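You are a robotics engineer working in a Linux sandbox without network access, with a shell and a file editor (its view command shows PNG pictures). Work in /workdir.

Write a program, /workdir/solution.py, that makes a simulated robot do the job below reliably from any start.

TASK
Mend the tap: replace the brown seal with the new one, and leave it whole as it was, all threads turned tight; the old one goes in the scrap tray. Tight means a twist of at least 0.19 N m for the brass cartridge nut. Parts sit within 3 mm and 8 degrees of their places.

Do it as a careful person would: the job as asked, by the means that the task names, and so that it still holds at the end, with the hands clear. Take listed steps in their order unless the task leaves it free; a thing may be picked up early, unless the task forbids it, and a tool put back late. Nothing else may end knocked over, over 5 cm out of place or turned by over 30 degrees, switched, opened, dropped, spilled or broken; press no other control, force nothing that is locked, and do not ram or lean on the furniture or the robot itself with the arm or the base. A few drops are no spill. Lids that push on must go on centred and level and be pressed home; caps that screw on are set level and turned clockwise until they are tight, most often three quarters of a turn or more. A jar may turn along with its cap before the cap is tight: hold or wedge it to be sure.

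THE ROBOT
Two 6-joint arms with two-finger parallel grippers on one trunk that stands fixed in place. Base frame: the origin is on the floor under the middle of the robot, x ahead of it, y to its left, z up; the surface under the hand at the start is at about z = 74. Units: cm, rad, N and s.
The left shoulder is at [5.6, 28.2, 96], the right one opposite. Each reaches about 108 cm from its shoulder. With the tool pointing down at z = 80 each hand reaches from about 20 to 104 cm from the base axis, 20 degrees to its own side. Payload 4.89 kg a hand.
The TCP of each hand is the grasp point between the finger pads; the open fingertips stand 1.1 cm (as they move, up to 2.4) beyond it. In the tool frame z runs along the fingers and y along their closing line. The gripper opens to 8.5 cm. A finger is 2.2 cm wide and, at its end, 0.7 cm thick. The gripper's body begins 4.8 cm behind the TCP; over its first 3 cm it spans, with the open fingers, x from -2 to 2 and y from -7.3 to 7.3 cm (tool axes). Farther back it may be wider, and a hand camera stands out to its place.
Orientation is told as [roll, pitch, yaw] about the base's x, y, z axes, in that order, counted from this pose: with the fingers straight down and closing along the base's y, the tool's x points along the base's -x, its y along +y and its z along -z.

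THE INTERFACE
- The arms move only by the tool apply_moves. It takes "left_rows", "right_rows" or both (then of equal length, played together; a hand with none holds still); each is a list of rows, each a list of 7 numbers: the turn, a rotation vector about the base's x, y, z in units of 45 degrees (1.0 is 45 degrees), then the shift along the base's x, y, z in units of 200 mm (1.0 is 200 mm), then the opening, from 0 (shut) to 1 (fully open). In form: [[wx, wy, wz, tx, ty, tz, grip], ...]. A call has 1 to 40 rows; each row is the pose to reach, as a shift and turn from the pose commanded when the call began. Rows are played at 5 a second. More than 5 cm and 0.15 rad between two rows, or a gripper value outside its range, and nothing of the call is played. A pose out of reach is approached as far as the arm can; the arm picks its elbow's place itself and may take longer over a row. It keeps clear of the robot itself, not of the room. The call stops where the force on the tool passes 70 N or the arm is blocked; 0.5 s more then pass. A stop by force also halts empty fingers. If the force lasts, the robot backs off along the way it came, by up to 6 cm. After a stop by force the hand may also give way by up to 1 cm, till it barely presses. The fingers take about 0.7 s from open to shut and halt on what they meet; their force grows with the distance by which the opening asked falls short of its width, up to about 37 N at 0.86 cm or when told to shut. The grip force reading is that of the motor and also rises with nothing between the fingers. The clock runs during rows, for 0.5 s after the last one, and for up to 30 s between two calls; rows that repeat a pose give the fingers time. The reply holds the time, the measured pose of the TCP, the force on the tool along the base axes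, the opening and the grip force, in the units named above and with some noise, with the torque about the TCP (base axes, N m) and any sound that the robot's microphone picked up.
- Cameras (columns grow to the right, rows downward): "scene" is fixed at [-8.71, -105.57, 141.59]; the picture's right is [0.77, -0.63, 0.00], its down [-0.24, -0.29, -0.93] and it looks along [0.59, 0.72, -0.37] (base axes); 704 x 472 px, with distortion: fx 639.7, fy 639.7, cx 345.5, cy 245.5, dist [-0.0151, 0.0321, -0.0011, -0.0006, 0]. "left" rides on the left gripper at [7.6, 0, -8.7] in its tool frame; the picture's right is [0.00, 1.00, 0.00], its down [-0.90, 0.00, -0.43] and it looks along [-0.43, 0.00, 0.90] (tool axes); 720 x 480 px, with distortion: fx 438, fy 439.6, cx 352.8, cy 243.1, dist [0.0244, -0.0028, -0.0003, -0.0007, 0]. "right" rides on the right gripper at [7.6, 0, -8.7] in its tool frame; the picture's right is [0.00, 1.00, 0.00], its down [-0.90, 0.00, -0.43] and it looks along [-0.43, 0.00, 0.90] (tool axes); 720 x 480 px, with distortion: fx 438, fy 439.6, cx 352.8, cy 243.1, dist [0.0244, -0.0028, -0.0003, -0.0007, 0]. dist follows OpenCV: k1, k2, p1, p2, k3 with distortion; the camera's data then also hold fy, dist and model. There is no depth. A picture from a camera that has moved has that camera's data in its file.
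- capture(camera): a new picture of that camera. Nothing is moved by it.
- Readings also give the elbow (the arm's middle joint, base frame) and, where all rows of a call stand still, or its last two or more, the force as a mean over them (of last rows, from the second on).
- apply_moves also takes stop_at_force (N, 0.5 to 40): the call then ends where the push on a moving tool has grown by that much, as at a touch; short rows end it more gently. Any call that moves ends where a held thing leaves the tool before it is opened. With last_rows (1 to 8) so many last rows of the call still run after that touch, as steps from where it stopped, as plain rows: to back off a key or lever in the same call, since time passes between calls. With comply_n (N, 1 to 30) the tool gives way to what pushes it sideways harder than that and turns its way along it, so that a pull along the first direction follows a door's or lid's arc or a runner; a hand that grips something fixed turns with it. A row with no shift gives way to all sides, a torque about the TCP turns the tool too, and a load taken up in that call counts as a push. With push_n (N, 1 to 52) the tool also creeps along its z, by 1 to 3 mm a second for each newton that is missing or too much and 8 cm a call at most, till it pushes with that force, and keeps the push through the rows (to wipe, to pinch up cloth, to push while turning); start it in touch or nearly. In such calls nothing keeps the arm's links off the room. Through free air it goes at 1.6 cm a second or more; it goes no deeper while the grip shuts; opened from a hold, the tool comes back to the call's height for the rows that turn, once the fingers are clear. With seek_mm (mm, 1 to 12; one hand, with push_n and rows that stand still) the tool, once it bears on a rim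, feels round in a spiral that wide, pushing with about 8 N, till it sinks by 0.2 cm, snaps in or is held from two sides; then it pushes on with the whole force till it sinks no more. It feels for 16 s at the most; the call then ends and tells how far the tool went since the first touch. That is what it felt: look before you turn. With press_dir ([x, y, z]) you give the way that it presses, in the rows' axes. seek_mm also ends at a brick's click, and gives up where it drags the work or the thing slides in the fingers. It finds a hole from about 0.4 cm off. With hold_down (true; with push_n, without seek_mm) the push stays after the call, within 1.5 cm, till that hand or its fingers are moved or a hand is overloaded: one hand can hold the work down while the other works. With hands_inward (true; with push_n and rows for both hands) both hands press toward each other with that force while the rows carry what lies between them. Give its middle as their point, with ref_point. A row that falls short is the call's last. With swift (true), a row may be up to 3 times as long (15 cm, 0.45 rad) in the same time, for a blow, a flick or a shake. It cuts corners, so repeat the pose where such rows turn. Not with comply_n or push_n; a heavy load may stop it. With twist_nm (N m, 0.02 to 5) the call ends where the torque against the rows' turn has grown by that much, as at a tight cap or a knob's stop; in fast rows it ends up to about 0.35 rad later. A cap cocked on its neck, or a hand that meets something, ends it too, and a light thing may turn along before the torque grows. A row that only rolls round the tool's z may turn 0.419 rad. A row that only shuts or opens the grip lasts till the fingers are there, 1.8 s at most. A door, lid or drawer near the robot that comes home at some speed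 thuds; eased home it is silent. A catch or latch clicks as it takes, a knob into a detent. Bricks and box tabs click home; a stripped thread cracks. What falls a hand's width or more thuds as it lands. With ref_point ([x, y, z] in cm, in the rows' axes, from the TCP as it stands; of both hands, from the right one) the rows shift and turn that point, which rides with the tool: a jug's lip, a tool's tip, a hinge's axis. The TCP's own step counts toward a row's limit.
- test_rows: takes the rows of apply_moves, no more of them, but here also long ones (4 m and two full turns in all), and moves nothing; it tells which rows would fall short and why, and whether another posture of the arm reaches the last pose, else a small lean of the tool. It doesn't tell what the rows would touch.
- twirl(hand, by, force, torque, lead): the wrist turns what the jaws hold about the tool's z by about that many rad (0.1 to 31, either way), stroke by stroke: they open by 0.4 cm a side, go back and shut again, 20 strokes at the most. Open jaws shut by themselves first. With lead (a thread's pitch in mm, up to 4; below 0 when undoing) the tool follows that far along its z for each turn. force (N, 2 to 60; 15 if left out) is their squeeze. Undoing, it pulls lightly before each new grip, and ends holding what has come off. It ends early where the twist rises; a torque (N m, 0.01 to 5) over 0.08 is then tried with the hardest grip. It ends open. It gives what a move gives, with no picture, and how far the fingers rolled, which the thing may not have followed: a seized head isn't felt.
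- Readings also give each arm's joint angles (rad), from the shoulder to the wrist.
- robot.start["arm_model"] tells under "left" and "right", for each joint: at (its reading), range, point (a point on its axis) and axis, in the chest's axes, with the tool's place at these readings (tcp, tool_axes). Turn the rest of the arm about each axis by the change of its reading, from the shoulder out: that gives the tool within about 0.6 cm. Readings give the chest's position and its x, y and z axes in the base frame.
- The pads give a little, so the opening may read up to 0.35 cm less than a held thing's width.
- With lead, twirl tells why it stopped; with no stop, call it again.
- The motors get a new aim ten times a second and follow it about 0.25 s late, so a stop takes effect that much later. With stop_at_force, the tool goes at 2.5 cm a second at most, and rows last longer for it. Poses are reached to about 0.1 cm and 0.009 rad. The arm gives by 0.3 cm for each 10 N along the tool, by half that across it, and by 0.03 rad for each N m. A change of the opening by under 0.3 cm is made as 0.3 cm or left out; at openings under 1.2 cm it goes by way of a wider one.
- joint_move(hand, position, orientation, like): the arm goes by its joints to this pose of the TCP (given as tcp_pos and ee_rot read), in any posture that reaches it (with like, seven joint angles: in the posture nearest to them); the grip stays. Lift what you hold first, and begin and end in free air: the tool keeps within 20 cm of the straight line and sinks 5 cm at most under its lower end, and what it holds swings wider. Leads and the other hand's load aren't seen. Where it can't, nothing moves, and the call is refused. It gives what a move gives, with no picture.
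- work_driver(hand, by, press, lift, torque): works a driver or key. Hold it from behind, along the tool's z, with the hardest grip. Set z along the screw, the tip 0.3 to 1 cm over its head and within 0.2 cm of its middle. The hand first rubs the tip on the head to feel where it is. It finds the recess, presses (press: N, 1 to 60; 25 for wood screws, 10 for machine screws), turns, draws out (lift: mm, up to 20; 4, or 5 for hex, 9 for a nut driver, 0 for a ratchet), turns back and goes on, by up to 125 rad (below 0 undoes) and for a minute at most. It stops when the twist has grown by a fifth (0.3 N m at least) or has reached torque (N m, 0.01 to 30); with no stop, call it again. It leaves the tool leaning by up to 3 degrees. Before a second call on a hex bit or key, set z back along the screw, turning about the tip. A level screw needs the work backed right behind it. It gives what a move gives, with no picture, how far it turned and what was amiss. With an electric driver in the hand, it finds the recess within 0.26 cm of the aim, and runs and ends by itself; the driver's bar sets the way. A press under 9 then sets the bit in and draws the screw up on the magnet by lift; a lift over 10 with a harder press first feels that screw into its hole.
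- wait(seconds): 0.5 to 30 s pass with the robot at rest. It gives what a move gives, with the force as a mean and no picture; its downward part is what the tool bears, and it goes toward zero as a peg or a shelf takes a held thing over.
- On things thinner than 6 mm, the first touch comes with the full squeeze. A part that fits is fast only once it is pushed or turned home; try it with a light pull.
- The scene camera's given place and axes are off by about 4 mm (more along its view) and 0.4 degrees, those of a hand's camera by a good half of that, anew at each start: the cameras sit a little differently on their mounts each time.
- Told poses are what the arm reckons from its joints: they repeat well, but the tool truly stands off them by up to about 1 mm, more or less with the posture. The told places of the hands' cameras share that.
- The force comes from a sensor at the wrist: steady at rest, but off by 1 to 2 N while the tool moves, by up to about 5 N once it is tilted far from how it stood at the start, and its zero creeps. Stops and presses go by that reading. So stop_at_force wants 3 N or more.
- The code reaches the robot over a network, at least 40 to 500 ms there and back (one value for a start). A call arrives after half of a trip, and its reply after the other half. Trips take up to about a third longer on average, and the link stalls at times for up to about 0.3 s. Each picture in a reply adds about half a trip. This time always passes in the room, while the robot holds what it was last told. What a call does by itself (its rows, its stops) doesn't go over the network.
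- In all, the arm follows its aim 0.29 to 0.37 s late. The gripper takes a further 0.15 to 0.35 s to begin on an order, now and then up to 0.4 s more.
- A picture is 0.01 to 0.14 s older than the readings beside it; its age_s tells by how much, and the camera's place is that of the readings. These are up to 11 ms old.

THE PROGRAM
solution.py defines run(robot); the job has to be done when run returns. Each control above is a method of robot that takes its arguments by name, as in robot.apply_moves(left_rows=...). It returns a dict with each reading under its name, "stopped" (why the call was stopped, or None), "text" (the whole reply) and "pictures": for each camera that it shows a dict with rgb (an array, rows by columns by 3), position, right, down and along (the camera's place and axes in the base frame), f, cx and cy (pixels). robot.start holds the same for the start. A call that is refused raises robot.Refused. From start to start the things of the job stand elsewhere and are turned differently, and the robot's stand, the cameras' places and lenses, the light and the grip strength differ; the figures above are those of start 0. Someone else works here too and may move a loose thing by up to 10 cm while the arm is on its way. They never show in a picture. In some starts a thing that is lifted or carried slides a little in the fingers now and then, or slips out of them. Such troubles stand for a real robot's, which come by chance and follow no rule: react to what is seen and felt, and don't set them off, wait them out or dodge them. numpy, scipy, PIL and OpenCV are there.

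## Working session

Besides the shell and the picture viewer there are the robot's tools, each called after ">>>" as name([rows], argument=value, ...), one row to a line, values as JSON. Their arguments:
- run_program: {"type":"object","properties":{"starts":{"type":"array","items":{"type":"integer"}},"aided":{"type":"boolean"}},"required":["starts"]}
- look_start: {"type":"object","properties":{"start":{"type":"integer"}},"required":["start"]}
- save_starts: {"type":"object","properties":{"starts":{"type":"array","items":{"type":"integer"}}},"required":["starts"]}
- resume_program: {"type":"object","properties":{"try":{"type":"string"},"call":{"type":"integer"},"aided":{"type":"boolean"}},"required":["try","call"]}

Start 0 reads:
time_s: 0.0
left_tcp_pos: [64.17, 26.84, 110.4]
left_ee_rot: [0.0, 0.0, 0.0]
left_force: [0.0, 0.0, 0.0]
left_torque: [0.0, 0.0, 0.0]
left_grip_width: 8.51
left_grip_force: 0.0
left_joint angles: [0.03, 0.225, 0.0, 1.417, 1.642, 1.571, 0.03]
left_elbow: [15.48, 40.99, 137.4]
right_tcp_pos: [54.08, -14.83, 110.94]
right_ee_rot: [0.0, 0.002, 0.0]
right_force: [0.0, 0.0, 0.0]
right_torque: [0.0, 0.0, 0.0]
right_grip_width: 8.51
right_grip_force: 0.0
right_joint angles: [0.269, 0.106, 0.0, 1.543, 1.649, 1.571, 0.269]
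right_elbow: [10.21, -40.11, 138.29]
chest position: [-0.0, 0.01, 96.01]
chest axes: [[1.0, 0.0, 0.0], [0.0, 1.0, 0.0], [0.0, 0.0, 1.0]]
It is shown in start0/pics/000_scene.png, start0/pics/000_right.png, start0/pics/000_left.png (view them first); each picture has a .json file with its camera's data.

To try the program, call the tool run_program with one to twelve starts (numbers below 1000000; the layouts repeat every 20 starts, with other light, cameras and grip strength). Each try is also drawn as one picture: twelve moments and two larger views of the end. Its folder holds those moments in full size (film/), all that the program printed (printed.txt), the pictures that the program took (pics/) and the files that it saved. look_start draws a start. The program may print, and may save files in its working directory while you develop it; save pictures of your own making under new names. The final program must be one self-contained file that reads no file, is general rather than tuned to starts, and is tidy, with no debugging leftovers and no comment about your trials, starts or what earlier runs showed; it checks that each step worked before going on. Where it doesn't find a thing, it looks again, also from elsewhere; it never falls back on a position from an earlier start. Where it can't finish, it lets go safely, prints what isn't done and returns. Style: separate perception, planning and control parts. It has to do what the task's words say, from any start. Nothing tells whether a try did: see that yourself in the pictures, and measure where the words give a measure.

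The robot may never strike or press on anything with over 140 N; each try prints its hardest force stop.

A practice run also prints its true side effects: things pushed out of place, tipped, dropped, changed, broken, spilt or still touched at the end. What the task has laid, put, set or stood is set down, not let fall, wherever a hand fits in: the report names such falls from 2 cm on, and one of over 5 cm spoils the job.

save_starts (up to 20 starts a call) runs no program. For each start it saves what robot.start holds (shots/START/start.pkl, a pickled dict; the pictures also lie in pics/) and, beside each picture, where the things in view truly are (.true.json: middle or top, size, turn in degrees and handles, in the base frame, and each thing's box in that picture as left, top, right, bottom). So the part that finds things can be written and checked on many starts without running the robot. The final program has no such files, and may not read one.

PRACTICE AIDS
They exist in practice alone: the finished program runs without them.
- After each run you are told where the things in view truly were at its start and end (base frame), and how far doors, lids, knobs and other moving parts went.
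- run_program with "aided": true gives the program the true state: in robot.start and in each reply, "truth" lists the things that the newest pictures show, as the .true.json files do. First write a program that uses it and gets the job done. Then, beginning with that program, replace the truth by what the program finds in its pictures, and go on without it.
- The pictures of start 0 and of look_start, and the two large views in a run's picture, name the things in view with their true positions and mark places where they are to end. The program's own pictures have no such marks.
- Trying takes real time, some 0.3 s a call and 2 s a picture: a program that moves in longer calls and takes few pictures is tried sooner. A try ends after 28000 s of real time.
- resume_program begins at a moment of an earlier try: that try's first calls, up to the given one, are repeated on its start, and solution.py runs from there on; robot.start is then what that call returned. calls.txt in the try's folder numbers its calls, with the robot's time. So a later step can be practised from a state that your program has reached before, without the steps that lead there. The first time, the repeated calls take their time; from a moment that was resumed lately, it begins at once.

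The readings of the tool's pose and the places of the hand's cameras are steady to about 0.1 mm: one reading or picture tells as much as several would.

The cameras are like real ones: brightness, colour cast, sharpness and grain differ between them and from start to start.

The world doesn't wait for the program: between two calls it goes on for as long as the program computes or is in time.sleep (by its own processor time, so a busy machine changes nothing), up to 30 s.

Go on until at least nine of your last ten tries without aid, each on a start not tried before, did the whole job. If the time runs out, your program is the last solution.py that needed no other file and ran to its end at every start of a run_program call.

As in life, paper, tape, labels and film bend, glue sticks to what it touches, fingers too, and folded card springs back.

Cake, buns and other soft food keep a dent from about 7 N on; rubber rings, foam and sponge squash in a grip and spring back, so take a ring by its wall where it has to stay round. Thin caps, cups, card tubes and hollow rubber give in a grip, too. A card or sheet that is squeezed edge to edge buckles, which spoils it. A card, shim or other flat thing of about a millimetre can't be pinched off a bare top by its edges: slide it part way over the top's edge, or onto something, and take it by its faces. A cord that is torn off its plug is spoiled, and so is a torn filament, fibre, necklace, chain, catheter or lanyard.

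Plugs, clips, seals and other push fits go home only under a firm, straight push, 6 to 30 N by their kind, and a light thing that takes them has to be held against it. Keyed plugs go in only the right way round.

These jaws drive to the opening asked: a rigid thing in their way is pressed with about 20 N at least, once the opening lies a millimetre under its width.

```bash
cd /workdir; ls -laR . | head -50; cat start0/pics/*.json; nproc; python3 -V; free -g
```

```text
.:
total 16
drwxr-xr-x  4 agent agent 4096 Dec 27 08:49 .
drwxr-xr-x 22 root  root  4096 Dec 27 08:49 ..
drwxr-xr-x  2 agent agent 4096 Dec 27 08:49 pics
drwxr-xr-x  3 agent agent 4096 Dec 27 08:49 start0

./pics:
total 8
drwxr-xr-x 2 agent agent 4096 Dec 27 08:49 .
drwxr-xr-x 4 agent agent 4096 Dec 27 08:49 ..

./start0:
total 12
drwxr-xr-x 3 agent agent 4096 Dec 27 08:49 .
drwxr-xr-x 4 agent agent 4096 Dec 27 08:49 ..
drwxr-xr-x 2 agent agent 4096 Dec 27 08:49 pics

./start0/pics:
total 1304
drwxr-xr-x 2 agent agent   4096 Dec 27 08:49 .
drwxr-xr-x 3 agent agent   4096 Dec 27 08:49 ..
-rw-r--r-- 1 agent agent    272 Jan  1  1970 000_left.json
-rw-r--r-- 1 agent agent 366035 Jan  1  1970 000_left.png
-rw-r--r-- 1 agent agent    270 Jan  1  1970 000_right.json
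-rw-r--r-- 1 agent agent 449081 Jan  1  1970 000_right.png
-rw-r--r-- 1 agent agent    278 Jan  1  1970 000_scene.json
-rw-r--r-- 1 agent agent 494853 Jan  1  1970 000_scene.png
{"position": [56.76, 26.88, 119.13], "right": [0.0015, 1.0, 0.0018], "down": [0.9021, -0.0022, 0.4316], "along": [0.4316, 0.001, -0.9021], "f": 438.0, "cx": 352.8, "cy": 243.1, "fy": 439.6, "dist": [0.0244, -0.0028, -0.0003, -0.0007, 0], "model": "radial", "age_s": 0.025}{"position": [46.61, -14.93, 119.65], "right": [0.0013, 1.0, 0.0016], "down": [0.9029, -0.0018, 0.43], "along": [0.43, 0.0009, -0.9029], "f": 438.0, "cx": 352.8, "cy": 243.1, "fy": 439.6, "dist": [0.0244, -0.0028, -0.0003, -0.0007, 0], "model": "radial", "age_s": 0.049}{"position": [-8.71, -105.57, 141.59], "right": [0.7736, -0.6336, 0.0], "down": [-0.2351, -0.2871, -0.9286], "along": [0.5884, 0.7184, -0.3711], "f": 639.7, "cx": 345.5, "cy": 245.5, "fy": 639.7, "dist": [-0.0151, 0.0321, -0.0011, -0.0006, 0], "model": "radial", "age_s": 0.054}2
Python 3.13.15
               total        used        free      shared  buff/cache   available
Mem:               3           0           3           0           0           3
Swap:              0           0           0
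```

View /workdir/start0/pics/000_scene.png

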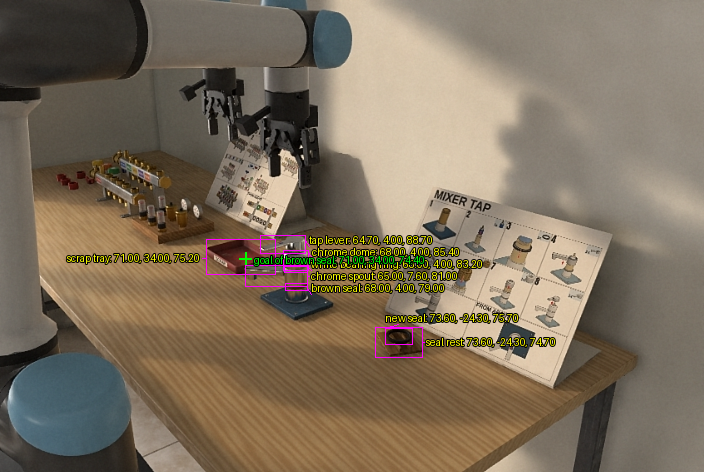

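View /workdir/start0/pics/000_right.png

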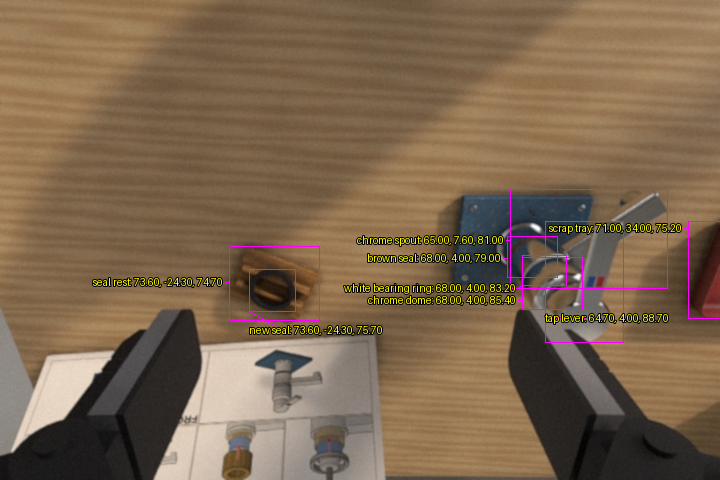

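View /workdir/start0/pics/000_left.png

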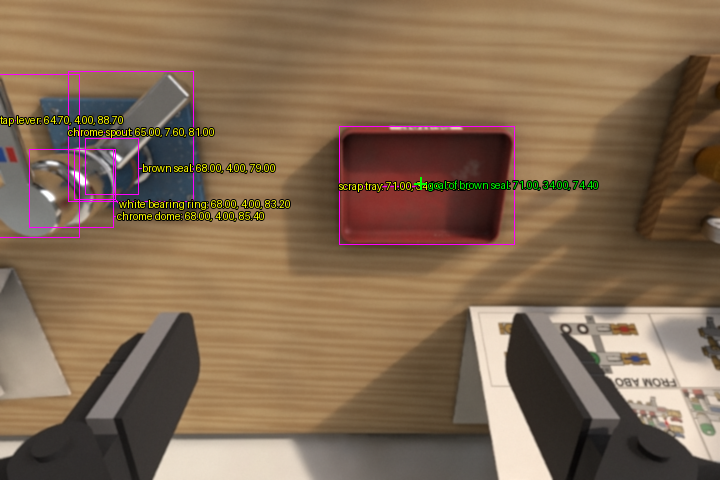

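>>> save_starts(starts=[0,1,2,3,4,5,6,7,8,9,10,11,12,13,14,15,16,17,18,19])

```text
shots/0: start.pkl, pics/000_scene.true.json, pics/000_right.true.json, pics/000_left.true.json
shots/1: start.pkl, pics/000_scene.true.json, pics/000_right.true.json, pics/000_left.true.json
shots/2: start.pkl, pics/000_scene.true.json, pics/000_right.true.json, pics/000_left.true.json
shots/3: start.pkl, pics/000_scene.true.json, pics/000_right.true.json, pics/000_left.true.json
shots/4: start.pkl, pics/000_scene.true.json, pics/000_right.true.json, pics/000_left.true.json
shots/5: start.pkl, pics/000_scene.true.json, pics/000_right.true.json, pics/000_left.true.json
shots/6: start.pkl, pics/000_scene.true.json, pics/000_right.true.json, pics/000_left.true.json
shots/7: start.pkl, pics/000_scene.true.json, pics/000_right.true.json, pics/000_left.true.json
shots/8: start.pkl, pics/000_scene.true.json, pics/000_right.true.json, pics/000_left.true.json
shots/9: start.pkl, pics/000_scene.true.json, pics/000_right.true.json, pics/000_left.true.json
shots/10: start.pkl, pics/000_scene.true.json, pics/000_right.true.json, pics/000_left.true.json
shots/11: start.pkl, pics/000_scene.true.json, pics/000_right.true.json, pics/000_left.true.json
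shots/12: start.pkl, pics/000_scene.true.json, pics/000_right.true.json, pics/000_left.true.json
shots/13: start.pkl, pics/000_scene.true.json, pics/000_right.true.json, pics/000_left.true.json
shots/14: start.pkl, pics/000_scene.true.json, pics/000_right.true.json, pics/000_left.true.json
shots/15: start.pkl, pics/000_scene.true.json, pics/000_right.true.json, pics/000_left.true.json
shots/16: start.pkl, pics/000_scene.true.json, pics/000_right.true.json, pics/000_left.true.json
shots/17: start.pkl, pics/000_scene.true.json, pics/000_right.true.json, pics/000_left.true.json
shots/18: start.pkl, pics/000_scene.true.json, pics/000_right.true.json, pics/000_left.true.json
shots/19: start.pkl, pics/000_scene.true.json, pics/000_right.true.json, pics/000_left.true.json
```

```bash
cd /workdir; ls shots/0 shots/0/pics; cat shots/0/pics/000_scene.true.json; echo; python3 -c "
import pickle
d=pickle.load(open('shots/0/start.pkl','rb'))
for k,v in d.items():
    if k=='pictures':
        for c,p in v.items(): print(c,{a:(b if a!='rgb' else b.shape) for a,b in p.items()})
    else: print(k,repr(v))
"; pip list 2>/dev/null
```

```text
shots/0:
pics
start.pkl

shots/0/pics:
000_left.json
000_left.png
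000_left.true.json
000_right.json
000_right.png
000_right.true.json
000_scene.json
000_scene.png
000_scene.true.json
{"time_s": 0.0, "things": [{"name": "new seal", "centre": [73.6, -24.3, 75.7], "size": [5.3, 5.3, 0.7], "yaw": -114.0, "tilt": 0, "foot_top_z": [75.4, 76.1], "box": [385, 328, 412, 344]}, {"name": "chrome spout", "centre": [65.0, 7.6, 81.0], "size": [5.2, 14.4, 3.5], "yaw": -140.0, "tilt": 1, "foot_top_z": [79.1, 82.9], "box": [245, 265, 307, 286]}, {"name": "white bearing ring", "centre": [68.0, 4.0, 83.2], "size": [5.2, 5.2, 0.7], "yaw": -90.0, "tilt": 1, "foot_top_z": [82.8, 83.6], "box": [284, 266, 307, 272]}, {"name": "chrome dome", "centre": [68.0, 4.0, 85.4], "size": [5.6, 5.6, 3.6], "yaw": -90.0, "tilt": 0, "foot_top_z": [83.5, 87.2], "box": [283, 250, 308, 270]}, {"name": "tap lever", "centre": [64.7, 4.0, 88.7], "size": [4.4, 11.0, 2.6], "yaw": -90.0, "tilt": 0, "foot_top_z": [87.5, 90.0], "box": [260, 235, 305, 253]}, {"name": "brown seal", "centre": [68.0, 4.0, 79.0], "size": [5.3, 5.3, 0.7], "yaw": -90.0, "tilt": 1, "foot_top_z": [78.6, 79.4], "box": [285, 283, 307, 290]}, {"name": "scrap tray", "top": [71.0, 34.0, 74.4], "size": [16.4, 11.4], "yaw": -90.0}, {"name": "scrap tray", "centre": [71.0, 34.0, 75.2], "size": [17.0, 12.0, 2.4], "yaw": -90.0, "tilt": 0, "foot_top_z": [74.0, 76.4], "box": [206, 239, 275, 274]}, {"name": "seal rest", "centre": [73.6, -24.3, 74.7], "size": [9.0, 7.0, 1.4], "yaw": -114.0, "tilt": 0, "foot_top_z": [74.0, 75.4], "box": [375, 327, 422, 357]}]}
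stopped None
text 'time_s: 0.0\nleft_tcp_pos: [64.17, 26.84, 110.4]\nleft_ee_rot: [0.0, 0.0, 0.0]\nleft_force: [0.0, 0.0, 0.0]\nleft_torque: [0.0, 0.0, 0.0]\nleft_grip_width: 8.51\nleft_grip_force: 0.0\nleft_joint angles: [0.03, 0.225, 0.0, 1.417, 1.642, 1.571, 0.03]\nleft_elbow: [15.48, 40.99, 137.4]\nright_tcp_pos: [54.08, -14.83, 110.94]\nright_ee_rot: [0.0, 0.002, 0.0]\nright_force: [0.0, 0.0, 0.0]\nright_torque: [0.0, 0.0, 0.0]\nright_grip_width: 8.51\nright_grip_force: 0.0\nright_joint angles: [0.269, 0.106, 0.0, 1.543, 1.649, 1.571, 0.269]\nright_elbow: [10.21, -40.11, 138.29]\nchest position: [-0.0, 0.01, 96.01]\nchest axes: [[1.0, 0.0, 0.0], [0.0, 1.0, 0.0], [0.0, 0.0, 1.0]]'
time_s 0.0
left_tcp_pos [64.17, 26.84, 110.4]
left_ee_rot [0.0, 0.0, 0.0]
left_force [0.0, 0.0, 0.0]
left_torque [0.0, 0.0, 0.0]
left_grip_width 8.51
left_grip_force 0.0
left_joint angles [0.03, 0.225, 0.0, 1.417, 1.642, 1.571, 0.03]
left_elbow [15.48, 40.99, 137.4]
right_tcp_pos [54.08, -14.83, 110.94]
right_ee_rot [0.0, 0.002, 0.0]
right_force [0.0, 0.0, 0.0]
right_torque [0.0, 0.0, 0.0]
right_grip_width 8.51
right_grip_force 0.0
right_joint angles [0.269, 0.106, 0.0, 1.543, 1.649, 1.571, 0.269]
right_elbow [10.21, -40.11, 138.29]
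chest position [-0.0, 0.01, 96.01]
chest axes [[1.0, 0.0, 0.0], [0.0, 1.0, 0.0], [0.0, 0.0, 1.0]]
scene {'position': array([  -8.71, -105.57,  141.59]), 'right': array([ 0.7736, -0.6336,  0.    ]), 'down': array([-0.2351, -0.2871, -0.9286]), 'along': array([ 0.5884,  0.7184, -0.3711]), 'f': 639.7, 'cx': 345.5, 'cy': 245.5, 'fy': 639.7, 'dist': array([-0.0151,  0.0321, -0.0011, -0.0006,  0.    ]), 'model': 'radial', 'age_s': 0.054, 'rgb': (472, 704, 3)}
right {'position': array([ 46.61, -14.93, 119.65]), 'right': array([0.0013, 1.    , 0.0016]), 'down': array([ 0.9029, -0.0018,  0.43  ]), 'along': array([ 4.300e-01,  9.000e-04, -9.029e-01]), 'f': 438.0, 'cx': 352.8, 'cy': 243.1, 'fy': 439.6, 'dist': array([ 0.0244, -0.0028, -0.0003, -0.0007,  0.    ]), 'model': 'radial', 'age_s': 0.049, 'rgb': (480, 720, 3)}
left {'position': array([ 56.76,  26.88, 119.13]), 'right': array([0.0015, 1.    , 0.0018]), 'down': array([ 0.9021, -0.0022,  0.4316]), 'along': array([ 0.4316,  0.001 , -0.9021]), 'f': 438.0, 'cx': 352.8, 'cy': 243.1, 'fy': 439.6, 'dist': array([ 0.0244, -0.0028, -0.0003, -0.0007,  0.    ]), 'model': 'radial', 'age_s': 0.025, 'rgb': (480, 720, 3)}
arm_model {'left': {'at': [0.03002, 0.22585, 0.0, 1.41668, 1.64288, 1.5708, 0.03002], 'range': [[-2.96706, 2.96706], [-1.65806, 1.95477], [0.0, 0.0], [0.03491, 2.86234], [-1.15192, 4.76475], [-2.96706, 2.96706], [-3.05433, 3.05433]], 'point': [[6.0, 42.0, 0.0], [5.59, 28.21, 0.0], [5.59, 28.21, 0.0], [15.49, 41.01, 41.42], [54.57, 39.84, 38.61], [54.19, 27.15, 38.61], [64.19, 26.85, 28.61]], 'axis': [[0.0, 0.0, -1.0], [0.03, 0.9996, 0.0], [0.0, 0.0, 0.0], [0.03, 0.9996, 0.0], [-0.03, -0.9996, 0.0], [0.9996, -0.03, 0.0002], [-0.0002, 0.0, 1.0]], 'slides': [False, False, False, False, False, False, False], 'tcp': [64.19, 26.85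, 14.41], 'tool_axes': [[-1.0, 0.0, -0.0002], [0.0, 1.0, 0.0], [0.0002, 0.0, -1.0]]}, 'right': {'at': [0.26913, 0.10629, 0.0, 1.54357, 1.64846, 1.57062, 0.26913], 'range': [[-2.96706, 2.96706], [-1.65806, 1.95477], [0.0, 0.0], [0.03491, 2.86234], [-1.15192, 4.76475], [-2.96706, 2.96706], [-3.05433, 3.05433]], 'point': [[6.0, -42.0, 0.0], [2.33, -28.7, 0.0], [2.33, -28.7, 0.0], [10.16, -40.13, 42.26], [47.83, -29.74, 39.16], [44.46, -17.49, 39.16], [54.09, -14.84, 29.15]], 'axis': [[0.0, 0.0, 1.0], [-0.2658, 0.964, 0.0], [0.0, 0.0, 0.0], [-0.2658, 0.964, 0.0], [0.2658, -0.964, 0.0], [-0.964, -0.2658, 0.0014], [-0.0014, -0.0002, -1.0]], 'slides': [False, False, False, False, False, False, False], 'tcp': [54.07, -14.84, 14.94], 'tool_axes': [[-1.0, 0.0001, 0.0014], [0.0001, 1.0, -0.0002], [-0.0014, -0.0002, -1.0]]}}
```

```bash
cd /workdir; python3 -c "
import pickle,json
from PIL import Image
import numpy as np
for cam in ['scene','left','right']:
  for part in range(2):
    ims=[Image.open(f'shots/{i}/pics/000_{cam}.png').convert('RGB').resize((480,320)) for i in range(part*10,part*10+10)]
    W=Image.new('RGB',(480*4,320*3))
    for i,im in enumerate(ims): W.paste(im,((i%4)*480,(i//4)*320))
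    W.save(f'pics/m_{cam}_{part}.png')
"
```

```text
(no output)
```

View /workdir/pics/m_scene_0.png

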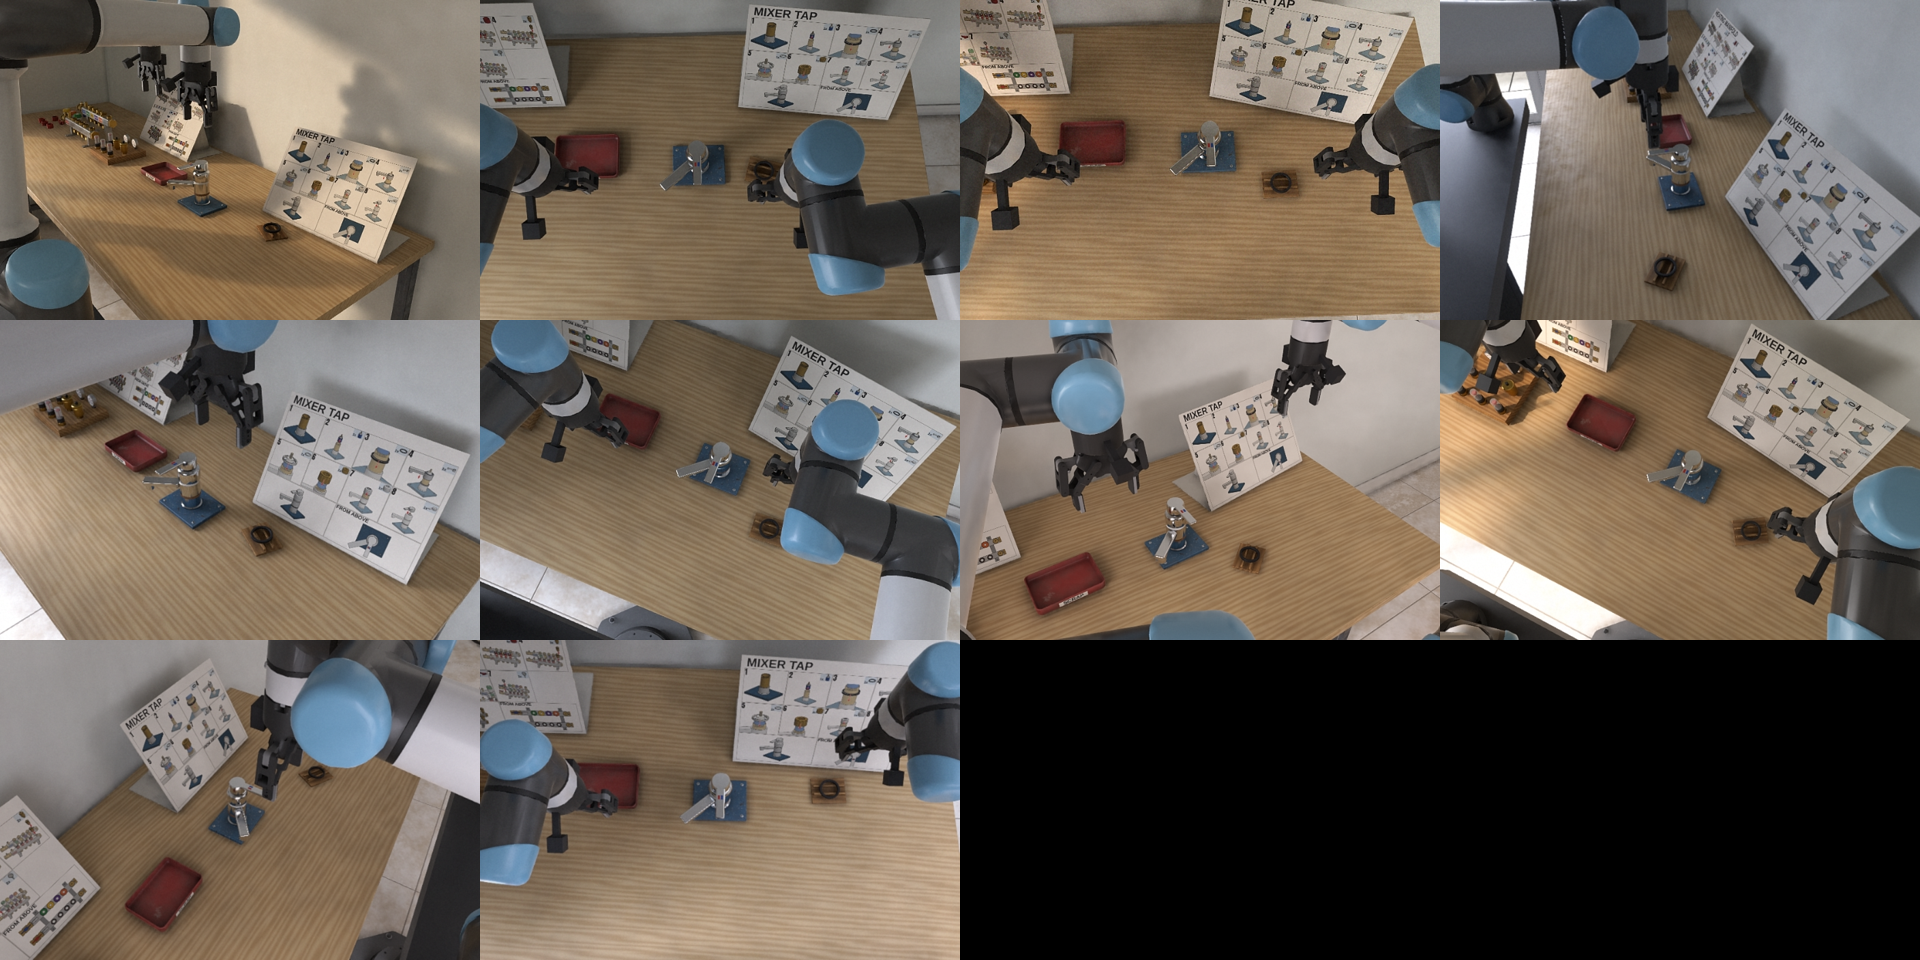

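View /workdir/pics/m_right_0.png

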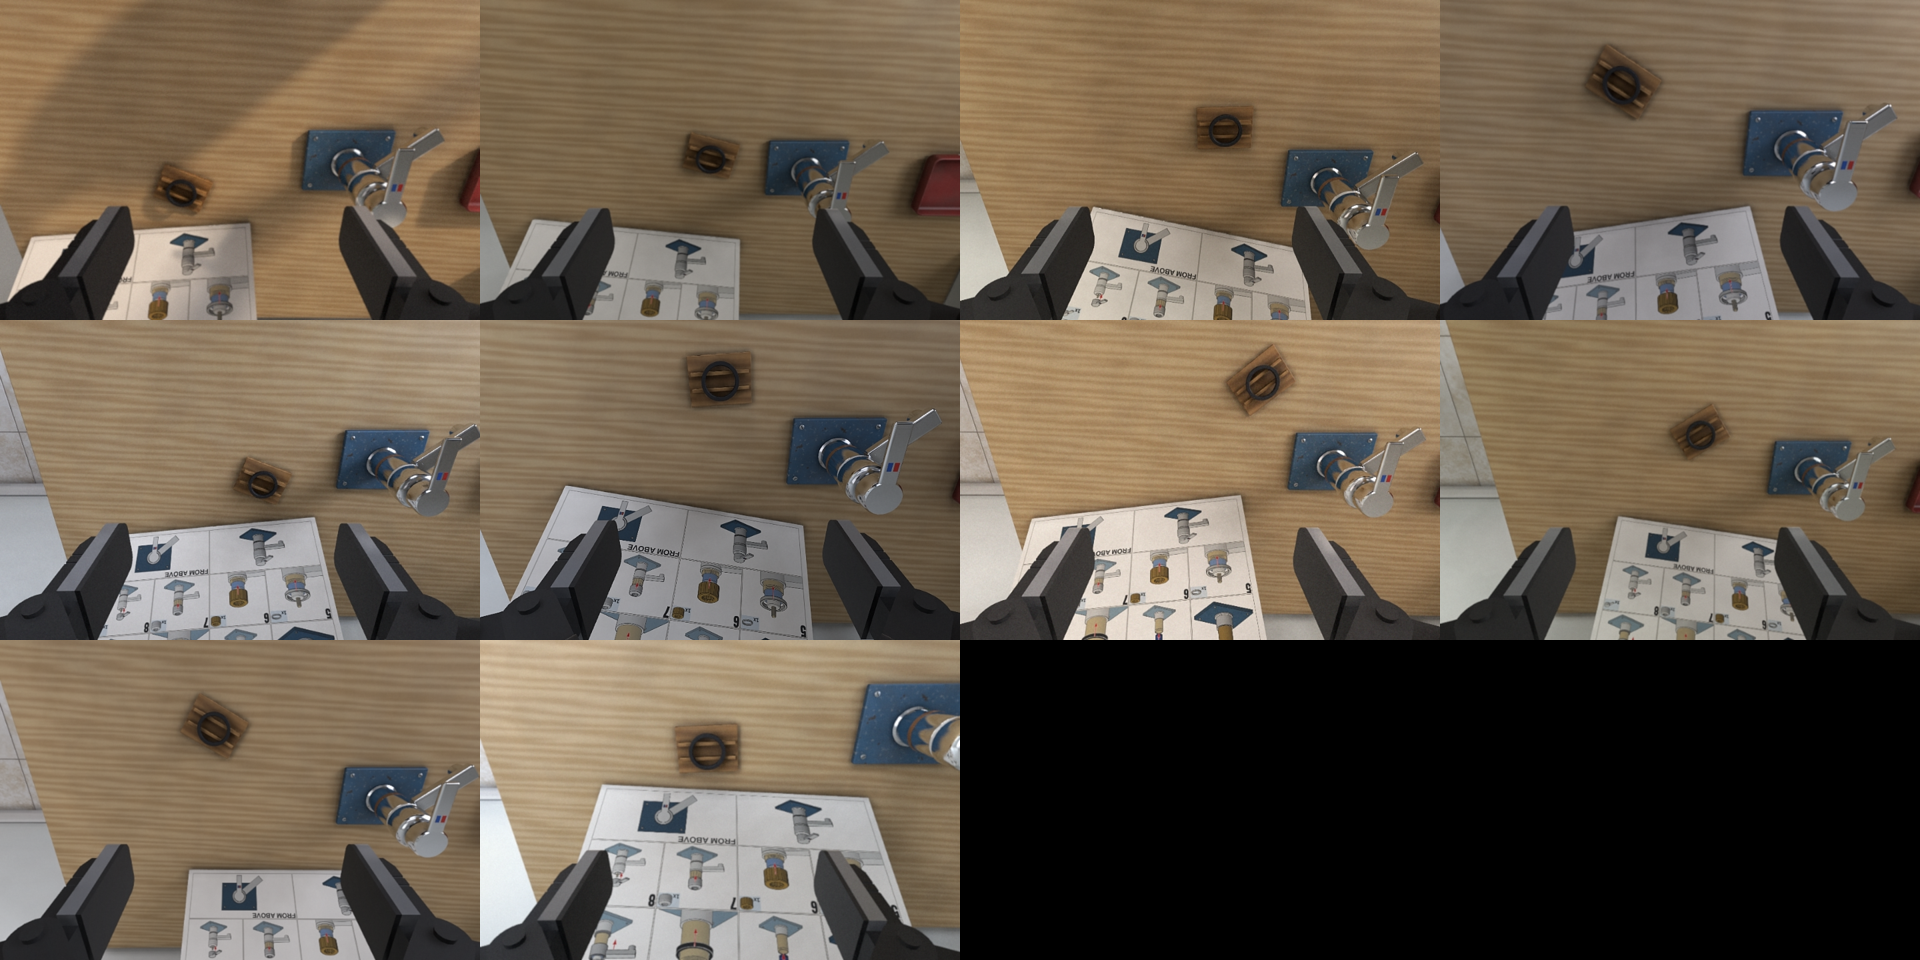

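```bash
cd /workdir; python3 -c "
import pickle,json
for i in range(20):
    d=pickle.load(open(f'shots/{i}/start.pkl','rb'))
    T={}
    for c in ['scene','left','right']:
        for t in json.load(open(f'shots/{i}/pics/000_{c}.true.json'))['things']:
            if 'centre' in t: T[t['name']]=t
    import numpy as np
    c=np.array(T['chrome dome']['centre'])
    s=f'{i} tap {c[:2]} yaw {T[\"tap lever\"][\"yaw\"]} {T[\"chrome spout\"][\"yaw\"]} '
    for n in ['new seal','scrap tray','tap leaflet']:
        if n in T: s+=f'| {n} {np.round(np.array(T[n][\"centre\"])[:2]-c[:2],1)} {T[n][\"yaw\"]}'
    print(s, d['pictures']['right']['f'], d['pictures']['scene']['rgb'].shape)
"; python3 -c "
import importlib.metadata as m
print(sorted((d.metadata['Name'],d.version) for d in m.distributions()))"
mkdir -p dev
cat > solution.py <<'EOF'
import numpy as np
from scipy.spatial.transform import Rotation as Rot
R0=np.diag([-1.,1,-1])
def rot(rpy): return Rot.from_euler('xyz',rpy).as_matrix()@R0
def rpy(R): return Rot.from_matrix(R@R0).as_euler('xyz').tolist()
def run(robot):
    T={t['name']:t for t in robot.start['truth'] if 'centre' in t}
    print(robot.start['truth'])
    c=np.array(T['chrome dome']['centre'])
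    def go(hand,p,o):
        try:
            r=robot.joint_move(hand=hand,position=list(map(float,p)),orientation=list(map(float,o)))
            print(r['text'])
        except robot.Refused as e: print('refused',e); return
        r=robot.capture(camera=hand); print(r.keys())
    # leaflet
    for dy in (8,-8):
      for z in (97,88):
        go('right',[76,-25+dy,z],[0,-0.75,0.17])
    go('right',[55,-25,105],[0,0,0])
    # tap from the right side
    go('right',[c[0],c[1]-8,96],[0,-0.2,1.57])
    go('right',[c[0],c[1]-10,86],[0,-0.7,1.57])
    go('right',[c[0],c[1]-9,80],[0,-1.0,1.57])
    go('right',[c[0],c[1]-12,95],[0,-0.7,1.57])
    go('right',[c[0]-1,c[1],95],[0,0.43,0])
    go('right',[c[0]+3,c[1],95],[0,0.0,0])
EOF
```

```text
0 tap [68.  4.] yaw -90.0 -140.0 | new seal [  5.6 -28.3] -114.0| scrap tray [ 3. 30.] -90.0 438.0 (472, 704, 3)
1 tap [68. -6.] yaw -90.0 -140.0 | new seal [ -2.4 -17.4] -105.0 438.0 (472, 704, 3)
2 tap [68. -1.] yaw -90.0 -140.0 | new seal [ -9.4 -18. ] -89.0 438.0 (472, 704, 3)
3 tap [63. -1.] yaw -90.0 -140.0 | new seal [ -9.5 -26.1] -123.0| scrap tray [ 3. 30.] -90.0| tap leaflet [ 25.  -24.1] -80.0 438.0 (472, 704, 3)
4 tap [68. -6.] yaw -90.0 -140.0 | new seal [  4.3 -20.9] -111.0| scrap tray [ 3. 30.] -90.0 438.0 (472, 704, 3)
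5 tap [68. -6.] yaw -90.0 -140.0 | new seal [-11.  -18.3] -86.0| scrap tray [ 3. 30.] -90.0| tap leaflet [ 19.3 -25.6] -101.0 438.0 (472, 704, 3)
6 tap [ 73. -11.] yaw -90.0 -140.0 | new seal [-14.  -14.1] -51.0 438.0 (472, 704, 3)
7 tap [68.  9.] yaw -90.0 -140.0 | new seal [ -7.  -21.2] -58.0| scrap tray [ 3. 30.] -90.0 438.0 (472, 704, 3)
8 tap [68.  9.] yaw -90.0 -140.0 | new seal [-12.3 -29.5] -120.0 438.0 (472, 704, 3)
9 tap [63. -1.] yaw -90.0 -140.0 | new seal [  3.4 -28.7] -87.0| scrap tray [ 3. 30.] -90.0| tap leaflet [ 19.7 -24.7] -93.0 438.0 (472, 704, 3)
10 tap [63.  4.] yaw -90.0 -140.0 | new seal [ -9.7 -18.1] -93.0 438.0 (472, 704, 3)
11 tap [63. -1.] yaw -90.0 -140.0 | new seal [ -5.4 -27.2] -73.0| scrap tray [ 3. 30.] -90.0 438.0 (472, 704, 3)
12 tap [73. -6.] yaw -90.0 -140.0 | new seal [  3.2 -28. ] -121.0| scrap tray [ 3. 30.] -90.0 438.0 (472, 704, 3)
13 tap [68. -1.] yaw -90.0 -140.0 | new seal [ -9. -15.] -74.0| scrap tray [ 3. 30.] -90.0 438.0 (472, 704, 3)
14 tap [68. -6.] yaw -90.0 -140.0 | new seal [-12.3 -19.5] -76.0| scrap tray [ 3. 30.] -90.0 438.0 (472, 704, 3)
15 tap [73. -6.] yaw -90.0 -140.0 | new seal [-12.5 -19.1] -90.0 438.0 (472, 704, 3)
16 tap [63. -6.] yaw -90.0 -140.0 | new seal [  1.3 -27.6] -113.0 438.0 (472, 704, 3)
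17 tap [68. -1.] yaw -90.0 -140.0 | new seal [ -3.1 -30.3] -122.0 438.0 (472, 704, 3)
18 tap [73. -1.] yaw -90.0 -140.0 | new seal [ -1.4 -26.5] -101.0| scrap tray [ 3. 30.] -90.0| tap leaflet [ 16.8 -20.8] -93.0 438.0 (472, 704, 3)
19 tap [73.  4.] yaw -90.0 -140.0 | new seal [ -7.4 -15.7] -129.0| scrap tray [ 3. 30.] -90.0 438.0 (472, 704, 3)
[('PyOpenGL', '3.1.10'), ('absl-py', '2.2.2'), ('etils', '1.12.0'), ('fsspec', '2024.12.0'), ('glfw', '2.10.0'), ('importlib_resources', '6.4.4'), ('mujoco', '3.10.0'), ('numpy', '2.3.5'), ('opencv-python-headless', '4.12.0.88'), ('pillow', '12.3.0'), ('scipy', '1.16.1'), ('typing_extensions', '4.15.0'), ('zipp', '3.21.0')]
```

>>> run_program(starts=[3], aided=true)

```text
start 3: the program ran to its end; ended at 26 s after 22 calls; force stops 0; side effects: none; picture: runs/002_start3/film.png
truly, at the start (base frame, cm): new seal middle [53.5, -27.1, 75.7], turned -123.0 degrees; chrome spout middle [60.0, 2.6, 81.0], turned -140.0 degrees; white bearing ring middle [63.0, -1.0, 83.2], turned -90.0 degrees; chrome dome middle [63.0, -1.0, 85.4], turned -90.0 degrees; tap lever middle [59.7, -1.0, 88.7], turned -90.0 degrees; brown seal middle [63.0, -1.0, 79.0], turned -90.0 degrees; scrap tray top [66.0, 29.0, 74.4], turned -90.0 degrees; seal rest middle [53.5, -27.1, 74.7], turned -123.0 degrees; scrap tray middle [66.0, 29.0, 75.2], turned -90.0 degrees; tap leaflet middle [88.0, -25.1, 87.3], turned -80.0 degrees
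truly, at the end (base frame, cm): new seal middle [53.5, -27.1, 75.7], turned -123.0 degrees; chrome spout middle [60.0, 2.6, 81.0], turned -140.0 degrees; white bearing ring middle [63.0, -1.0, 83.2], turned -90.0 degrees; chrome dome middle [63.0, -1.0, 85.4], turned -90.0 degrees; tap lever middle [59.7, -1.0, 88.7], turned -90.0 degrees; brown seal middle [63.0, -1.0, 79.0], turned -90.0 degrees; scrap tray top [66.0, 29.0, 74.4], turned -90.0 degrees; tap leaflet middle [88.0, -25.1, 87.3], turned -80.0 degrees; seal rest middle [53.5, -27.1, 74.7], turned -123.0 degrees; scrap tray middle [66.0, 29.0, 75.2], turned -90.0 degrees
rip_force: 0.1
right_joint angles: [-0.031, 0.717, 0.0, 1.929, 2.595, 0.571, -1.627]
right_elbow: [33.9, -42.19, 128.0]
chest position: [0.01, -0.01, 96.0]
chest axes: [[1.0, 0.0, -0.0001], [0.0, 1.0, 0.0001], [0.0001, -0.0001, 1.0]]
dict_keys(['stopped', 'text', 'taken', 'truth', 'pictures'])
time_s: 19.9
left_tcp_pos: [52.95, 18.32, 107.91]
left_ee_rot: [0.0, 0.0, 0.0]
left_force: [1.1, 0.1, -0.3]
left_torque: [-0.02, 0.16, 0.0]
left_grip_width: 8.51
left_grip_force: 0.1
left_joint angles: [0.209, 0.051, 0.0, 1.682, 1.733, 1.571, 0.209]
left_elbow: [8.02, 40.9, 138.42]
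right_tcp_pos: [62.98, -12.97, 95.0]
right_ee_rot: [-0.003, -0.702, 1.571]
right_force: [-0.1, 0.4, 1.6]
right_torque: [-0.27, -0.07, -0.08]
right_grip_width: 8.51
right_grip_force: 0.0
right_joint angles: [0.0, 0.354, 0.0, 1.826, 2.183, 0.869, -1.567]
right_elbow: [20.78, -41.31, 135.88]
chest position: [-0.01, 0.0, 96.0]
chest axes: [[1.0, -0.0001, 0.0], [0.0001, 1.0, 0.0], [0.0, 0.0, 1.0]]
dict_keys(['stopped', 'text', 'taken', 'truth', 'pictures'])
time_s: 23.5
left_tcp_pos: [52.96, 18.35, 107.91]
left_ee_rot: [0.0, 0.0, 0.0]
left_force: [0.8, -0.6, -0.2]
left_torque: [0.09, 0.12, 0.0]
left_grip_width: 8.51
left_grip_force: 0.0
left_joint angles: [0.209, 0.051, 0.0, 1.682, 1.733, 1.571, 0.209]
left_elbow: [8.02, 40.9, 138.42]
right_tcp_pos: [62.0, -1.01, 95.05]
right_ee_rot: [-0.002, 0.429, 0.0]
right_force: [-0.1, -0.8, 1.5]
right_torque: [0.03, -0.12, -0.06]
right_grip_width: 8.51
right_grip_force: 0.0
right_joint angles: [0.382, 0.744, 0.0, 0.99, 1.332, 1.417, 0.351]
right_elbow: [32.39, -30.61, 127.29]
chest position: [-0.0, 0.01, 96.0]
chest axes: [[1.0, 0.0001, 0.0], [-0.0001, 1.0, 0.0], [0.0, 0.0, 1.0]]
dict_keys(['stopped', 'text', 'taken', 'truth', 'pictures'])
time_s: 25.6
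left_tcp_pos: [52.96, 18.32, 107.91]
left_ee_rot: [0.0, 0.0, 0.0]
left_force: [1.3, -0.6, -0.1]
left_torque: [0.08, 0.18, 0.01]
left_grip_width: 8.51
left_grip_force: 0.0
left_joint angles: [0.209, 0.051, 0.0, 1.682, 1.733, 1.571, 0.209]
left_elbow: [8.02, 40.9, 138.42]
right_tcp_pos: [66.0, -0.97, 95.03]
right_ee_rot: [-0.002, 0.002, 0.002]
right_force: [0.3, 0.0, 1.1]
right_torque: [-0.03, 0.04, -0.03]
right_grip_width: 8.51
right_grip_force: 0.1
right_joint angles: [0.414, 0.604, 0.0, 1.272, 1.873, 1.571, 0.414]
right_elbow: [27.81, -31.68, 131.0]
chest position: [-0.0, 0.0, 96.0]
chest axes: [[1.0, 0.0, 0.0], [0.0, 1.0, 0.0], [0.0, 0.0, 1.0]]
dict_keys(['stopped', 'text', 'taken', 'truth', 'pictures'])
```

```bash
cd /workdir; ls runs/002_start3 runs/002_start3/pics runs/002_start3/film; cat runs/002_start3/calls.txt | head -30; python3 -c "
from PIL import Image
import glob
f=sorted(glob.glob('runs/002_start3/pics/*right.png'))
print(f)
ims=[Image.open(x).convert('RGB') for x in f[1:5]]
W=Image.new('RGB',(1440,960))
for i,im in enumerate(ims): W.paste(im.rotate(180),((i%2)*720,(i//2)*480))
W.save('pics/a.png')
ims=[Image.open(x).convert('RGB') for x in f[6:]]
W=Image.new('RGB',(1440,1440))
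for i,im in enumerate(ims): W.paste(im.rotate(180),((i%2)*720,(i//2)*480))
W.save('pics/b.png')
"
```

```text
runs/002_start3:
calls.txt
film
film.png
pics
printed.txt
solution.py

runs/002_start3/film:
00_0s.png
01_0s.png
02_6s.png
03_6s.png
04_11s.png
05_11s.png
06_16s.png
07_16s.png
08_24s.png
09_24s.png
10_26s.png
11_26s.png

runs/002_start3/pics:
000_left.json
000_left.png
000_right.json
000_right.png
000_scene.json
000_scene.png
002_right.json
002_right.png
004_right.json
004_right.png
007_right.json
007_right.png
009_right.json
009_right.png
011_right.json
011_right.png
014_right.json
014_right.png
016_right.json
016_right.png
019_right.json
019_right.png
021_right.json
021_right.png
024_right.json
024_right.png
026_right.json
026_right.png
1 2.5 s joint_move
2 2.8 s capture
3 4.2 s joint_move
4 4.5 s capture
5 6.1 s joint_move
6 6.3 s capture
7 7.8 s joint_move
8 8.1 s capture
9 10.9 s joint_move
10 11.2 s capture
11 14.0 s joint_move
12 14.3 s capture
13 16.1 s joint_move
14 16.3 s capture
15 17.9 s joint_move
16 18.2 s capture
17 19.9 s joint_move
18 20.1 s capture
19 23.5 s joint_move
20 23.8 s capture
21 25.6 s joint_move
22 25.9 s capture
['runs/002_start3/pics/000_right.png', 'runs/002_start3/pics/002_right.png', 'runs/002_start3/pics/004_right.png', 'runs/002_start3/pics/007_right.png', 'runs/002_start3/pics/009_right.png', 'runs/002_start3/pics/011_right.png', 'runs/002_start3/pics/014_right.png', 'runs/002_start3/pics/016_right.png', 'runs/002_start3/pics/019_right.png', 'runs/002_start3/pics/021_right.png', 'runs/002_start3/pics/024_right.png', 'runs/002_start3/pics/026_right.png']
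```

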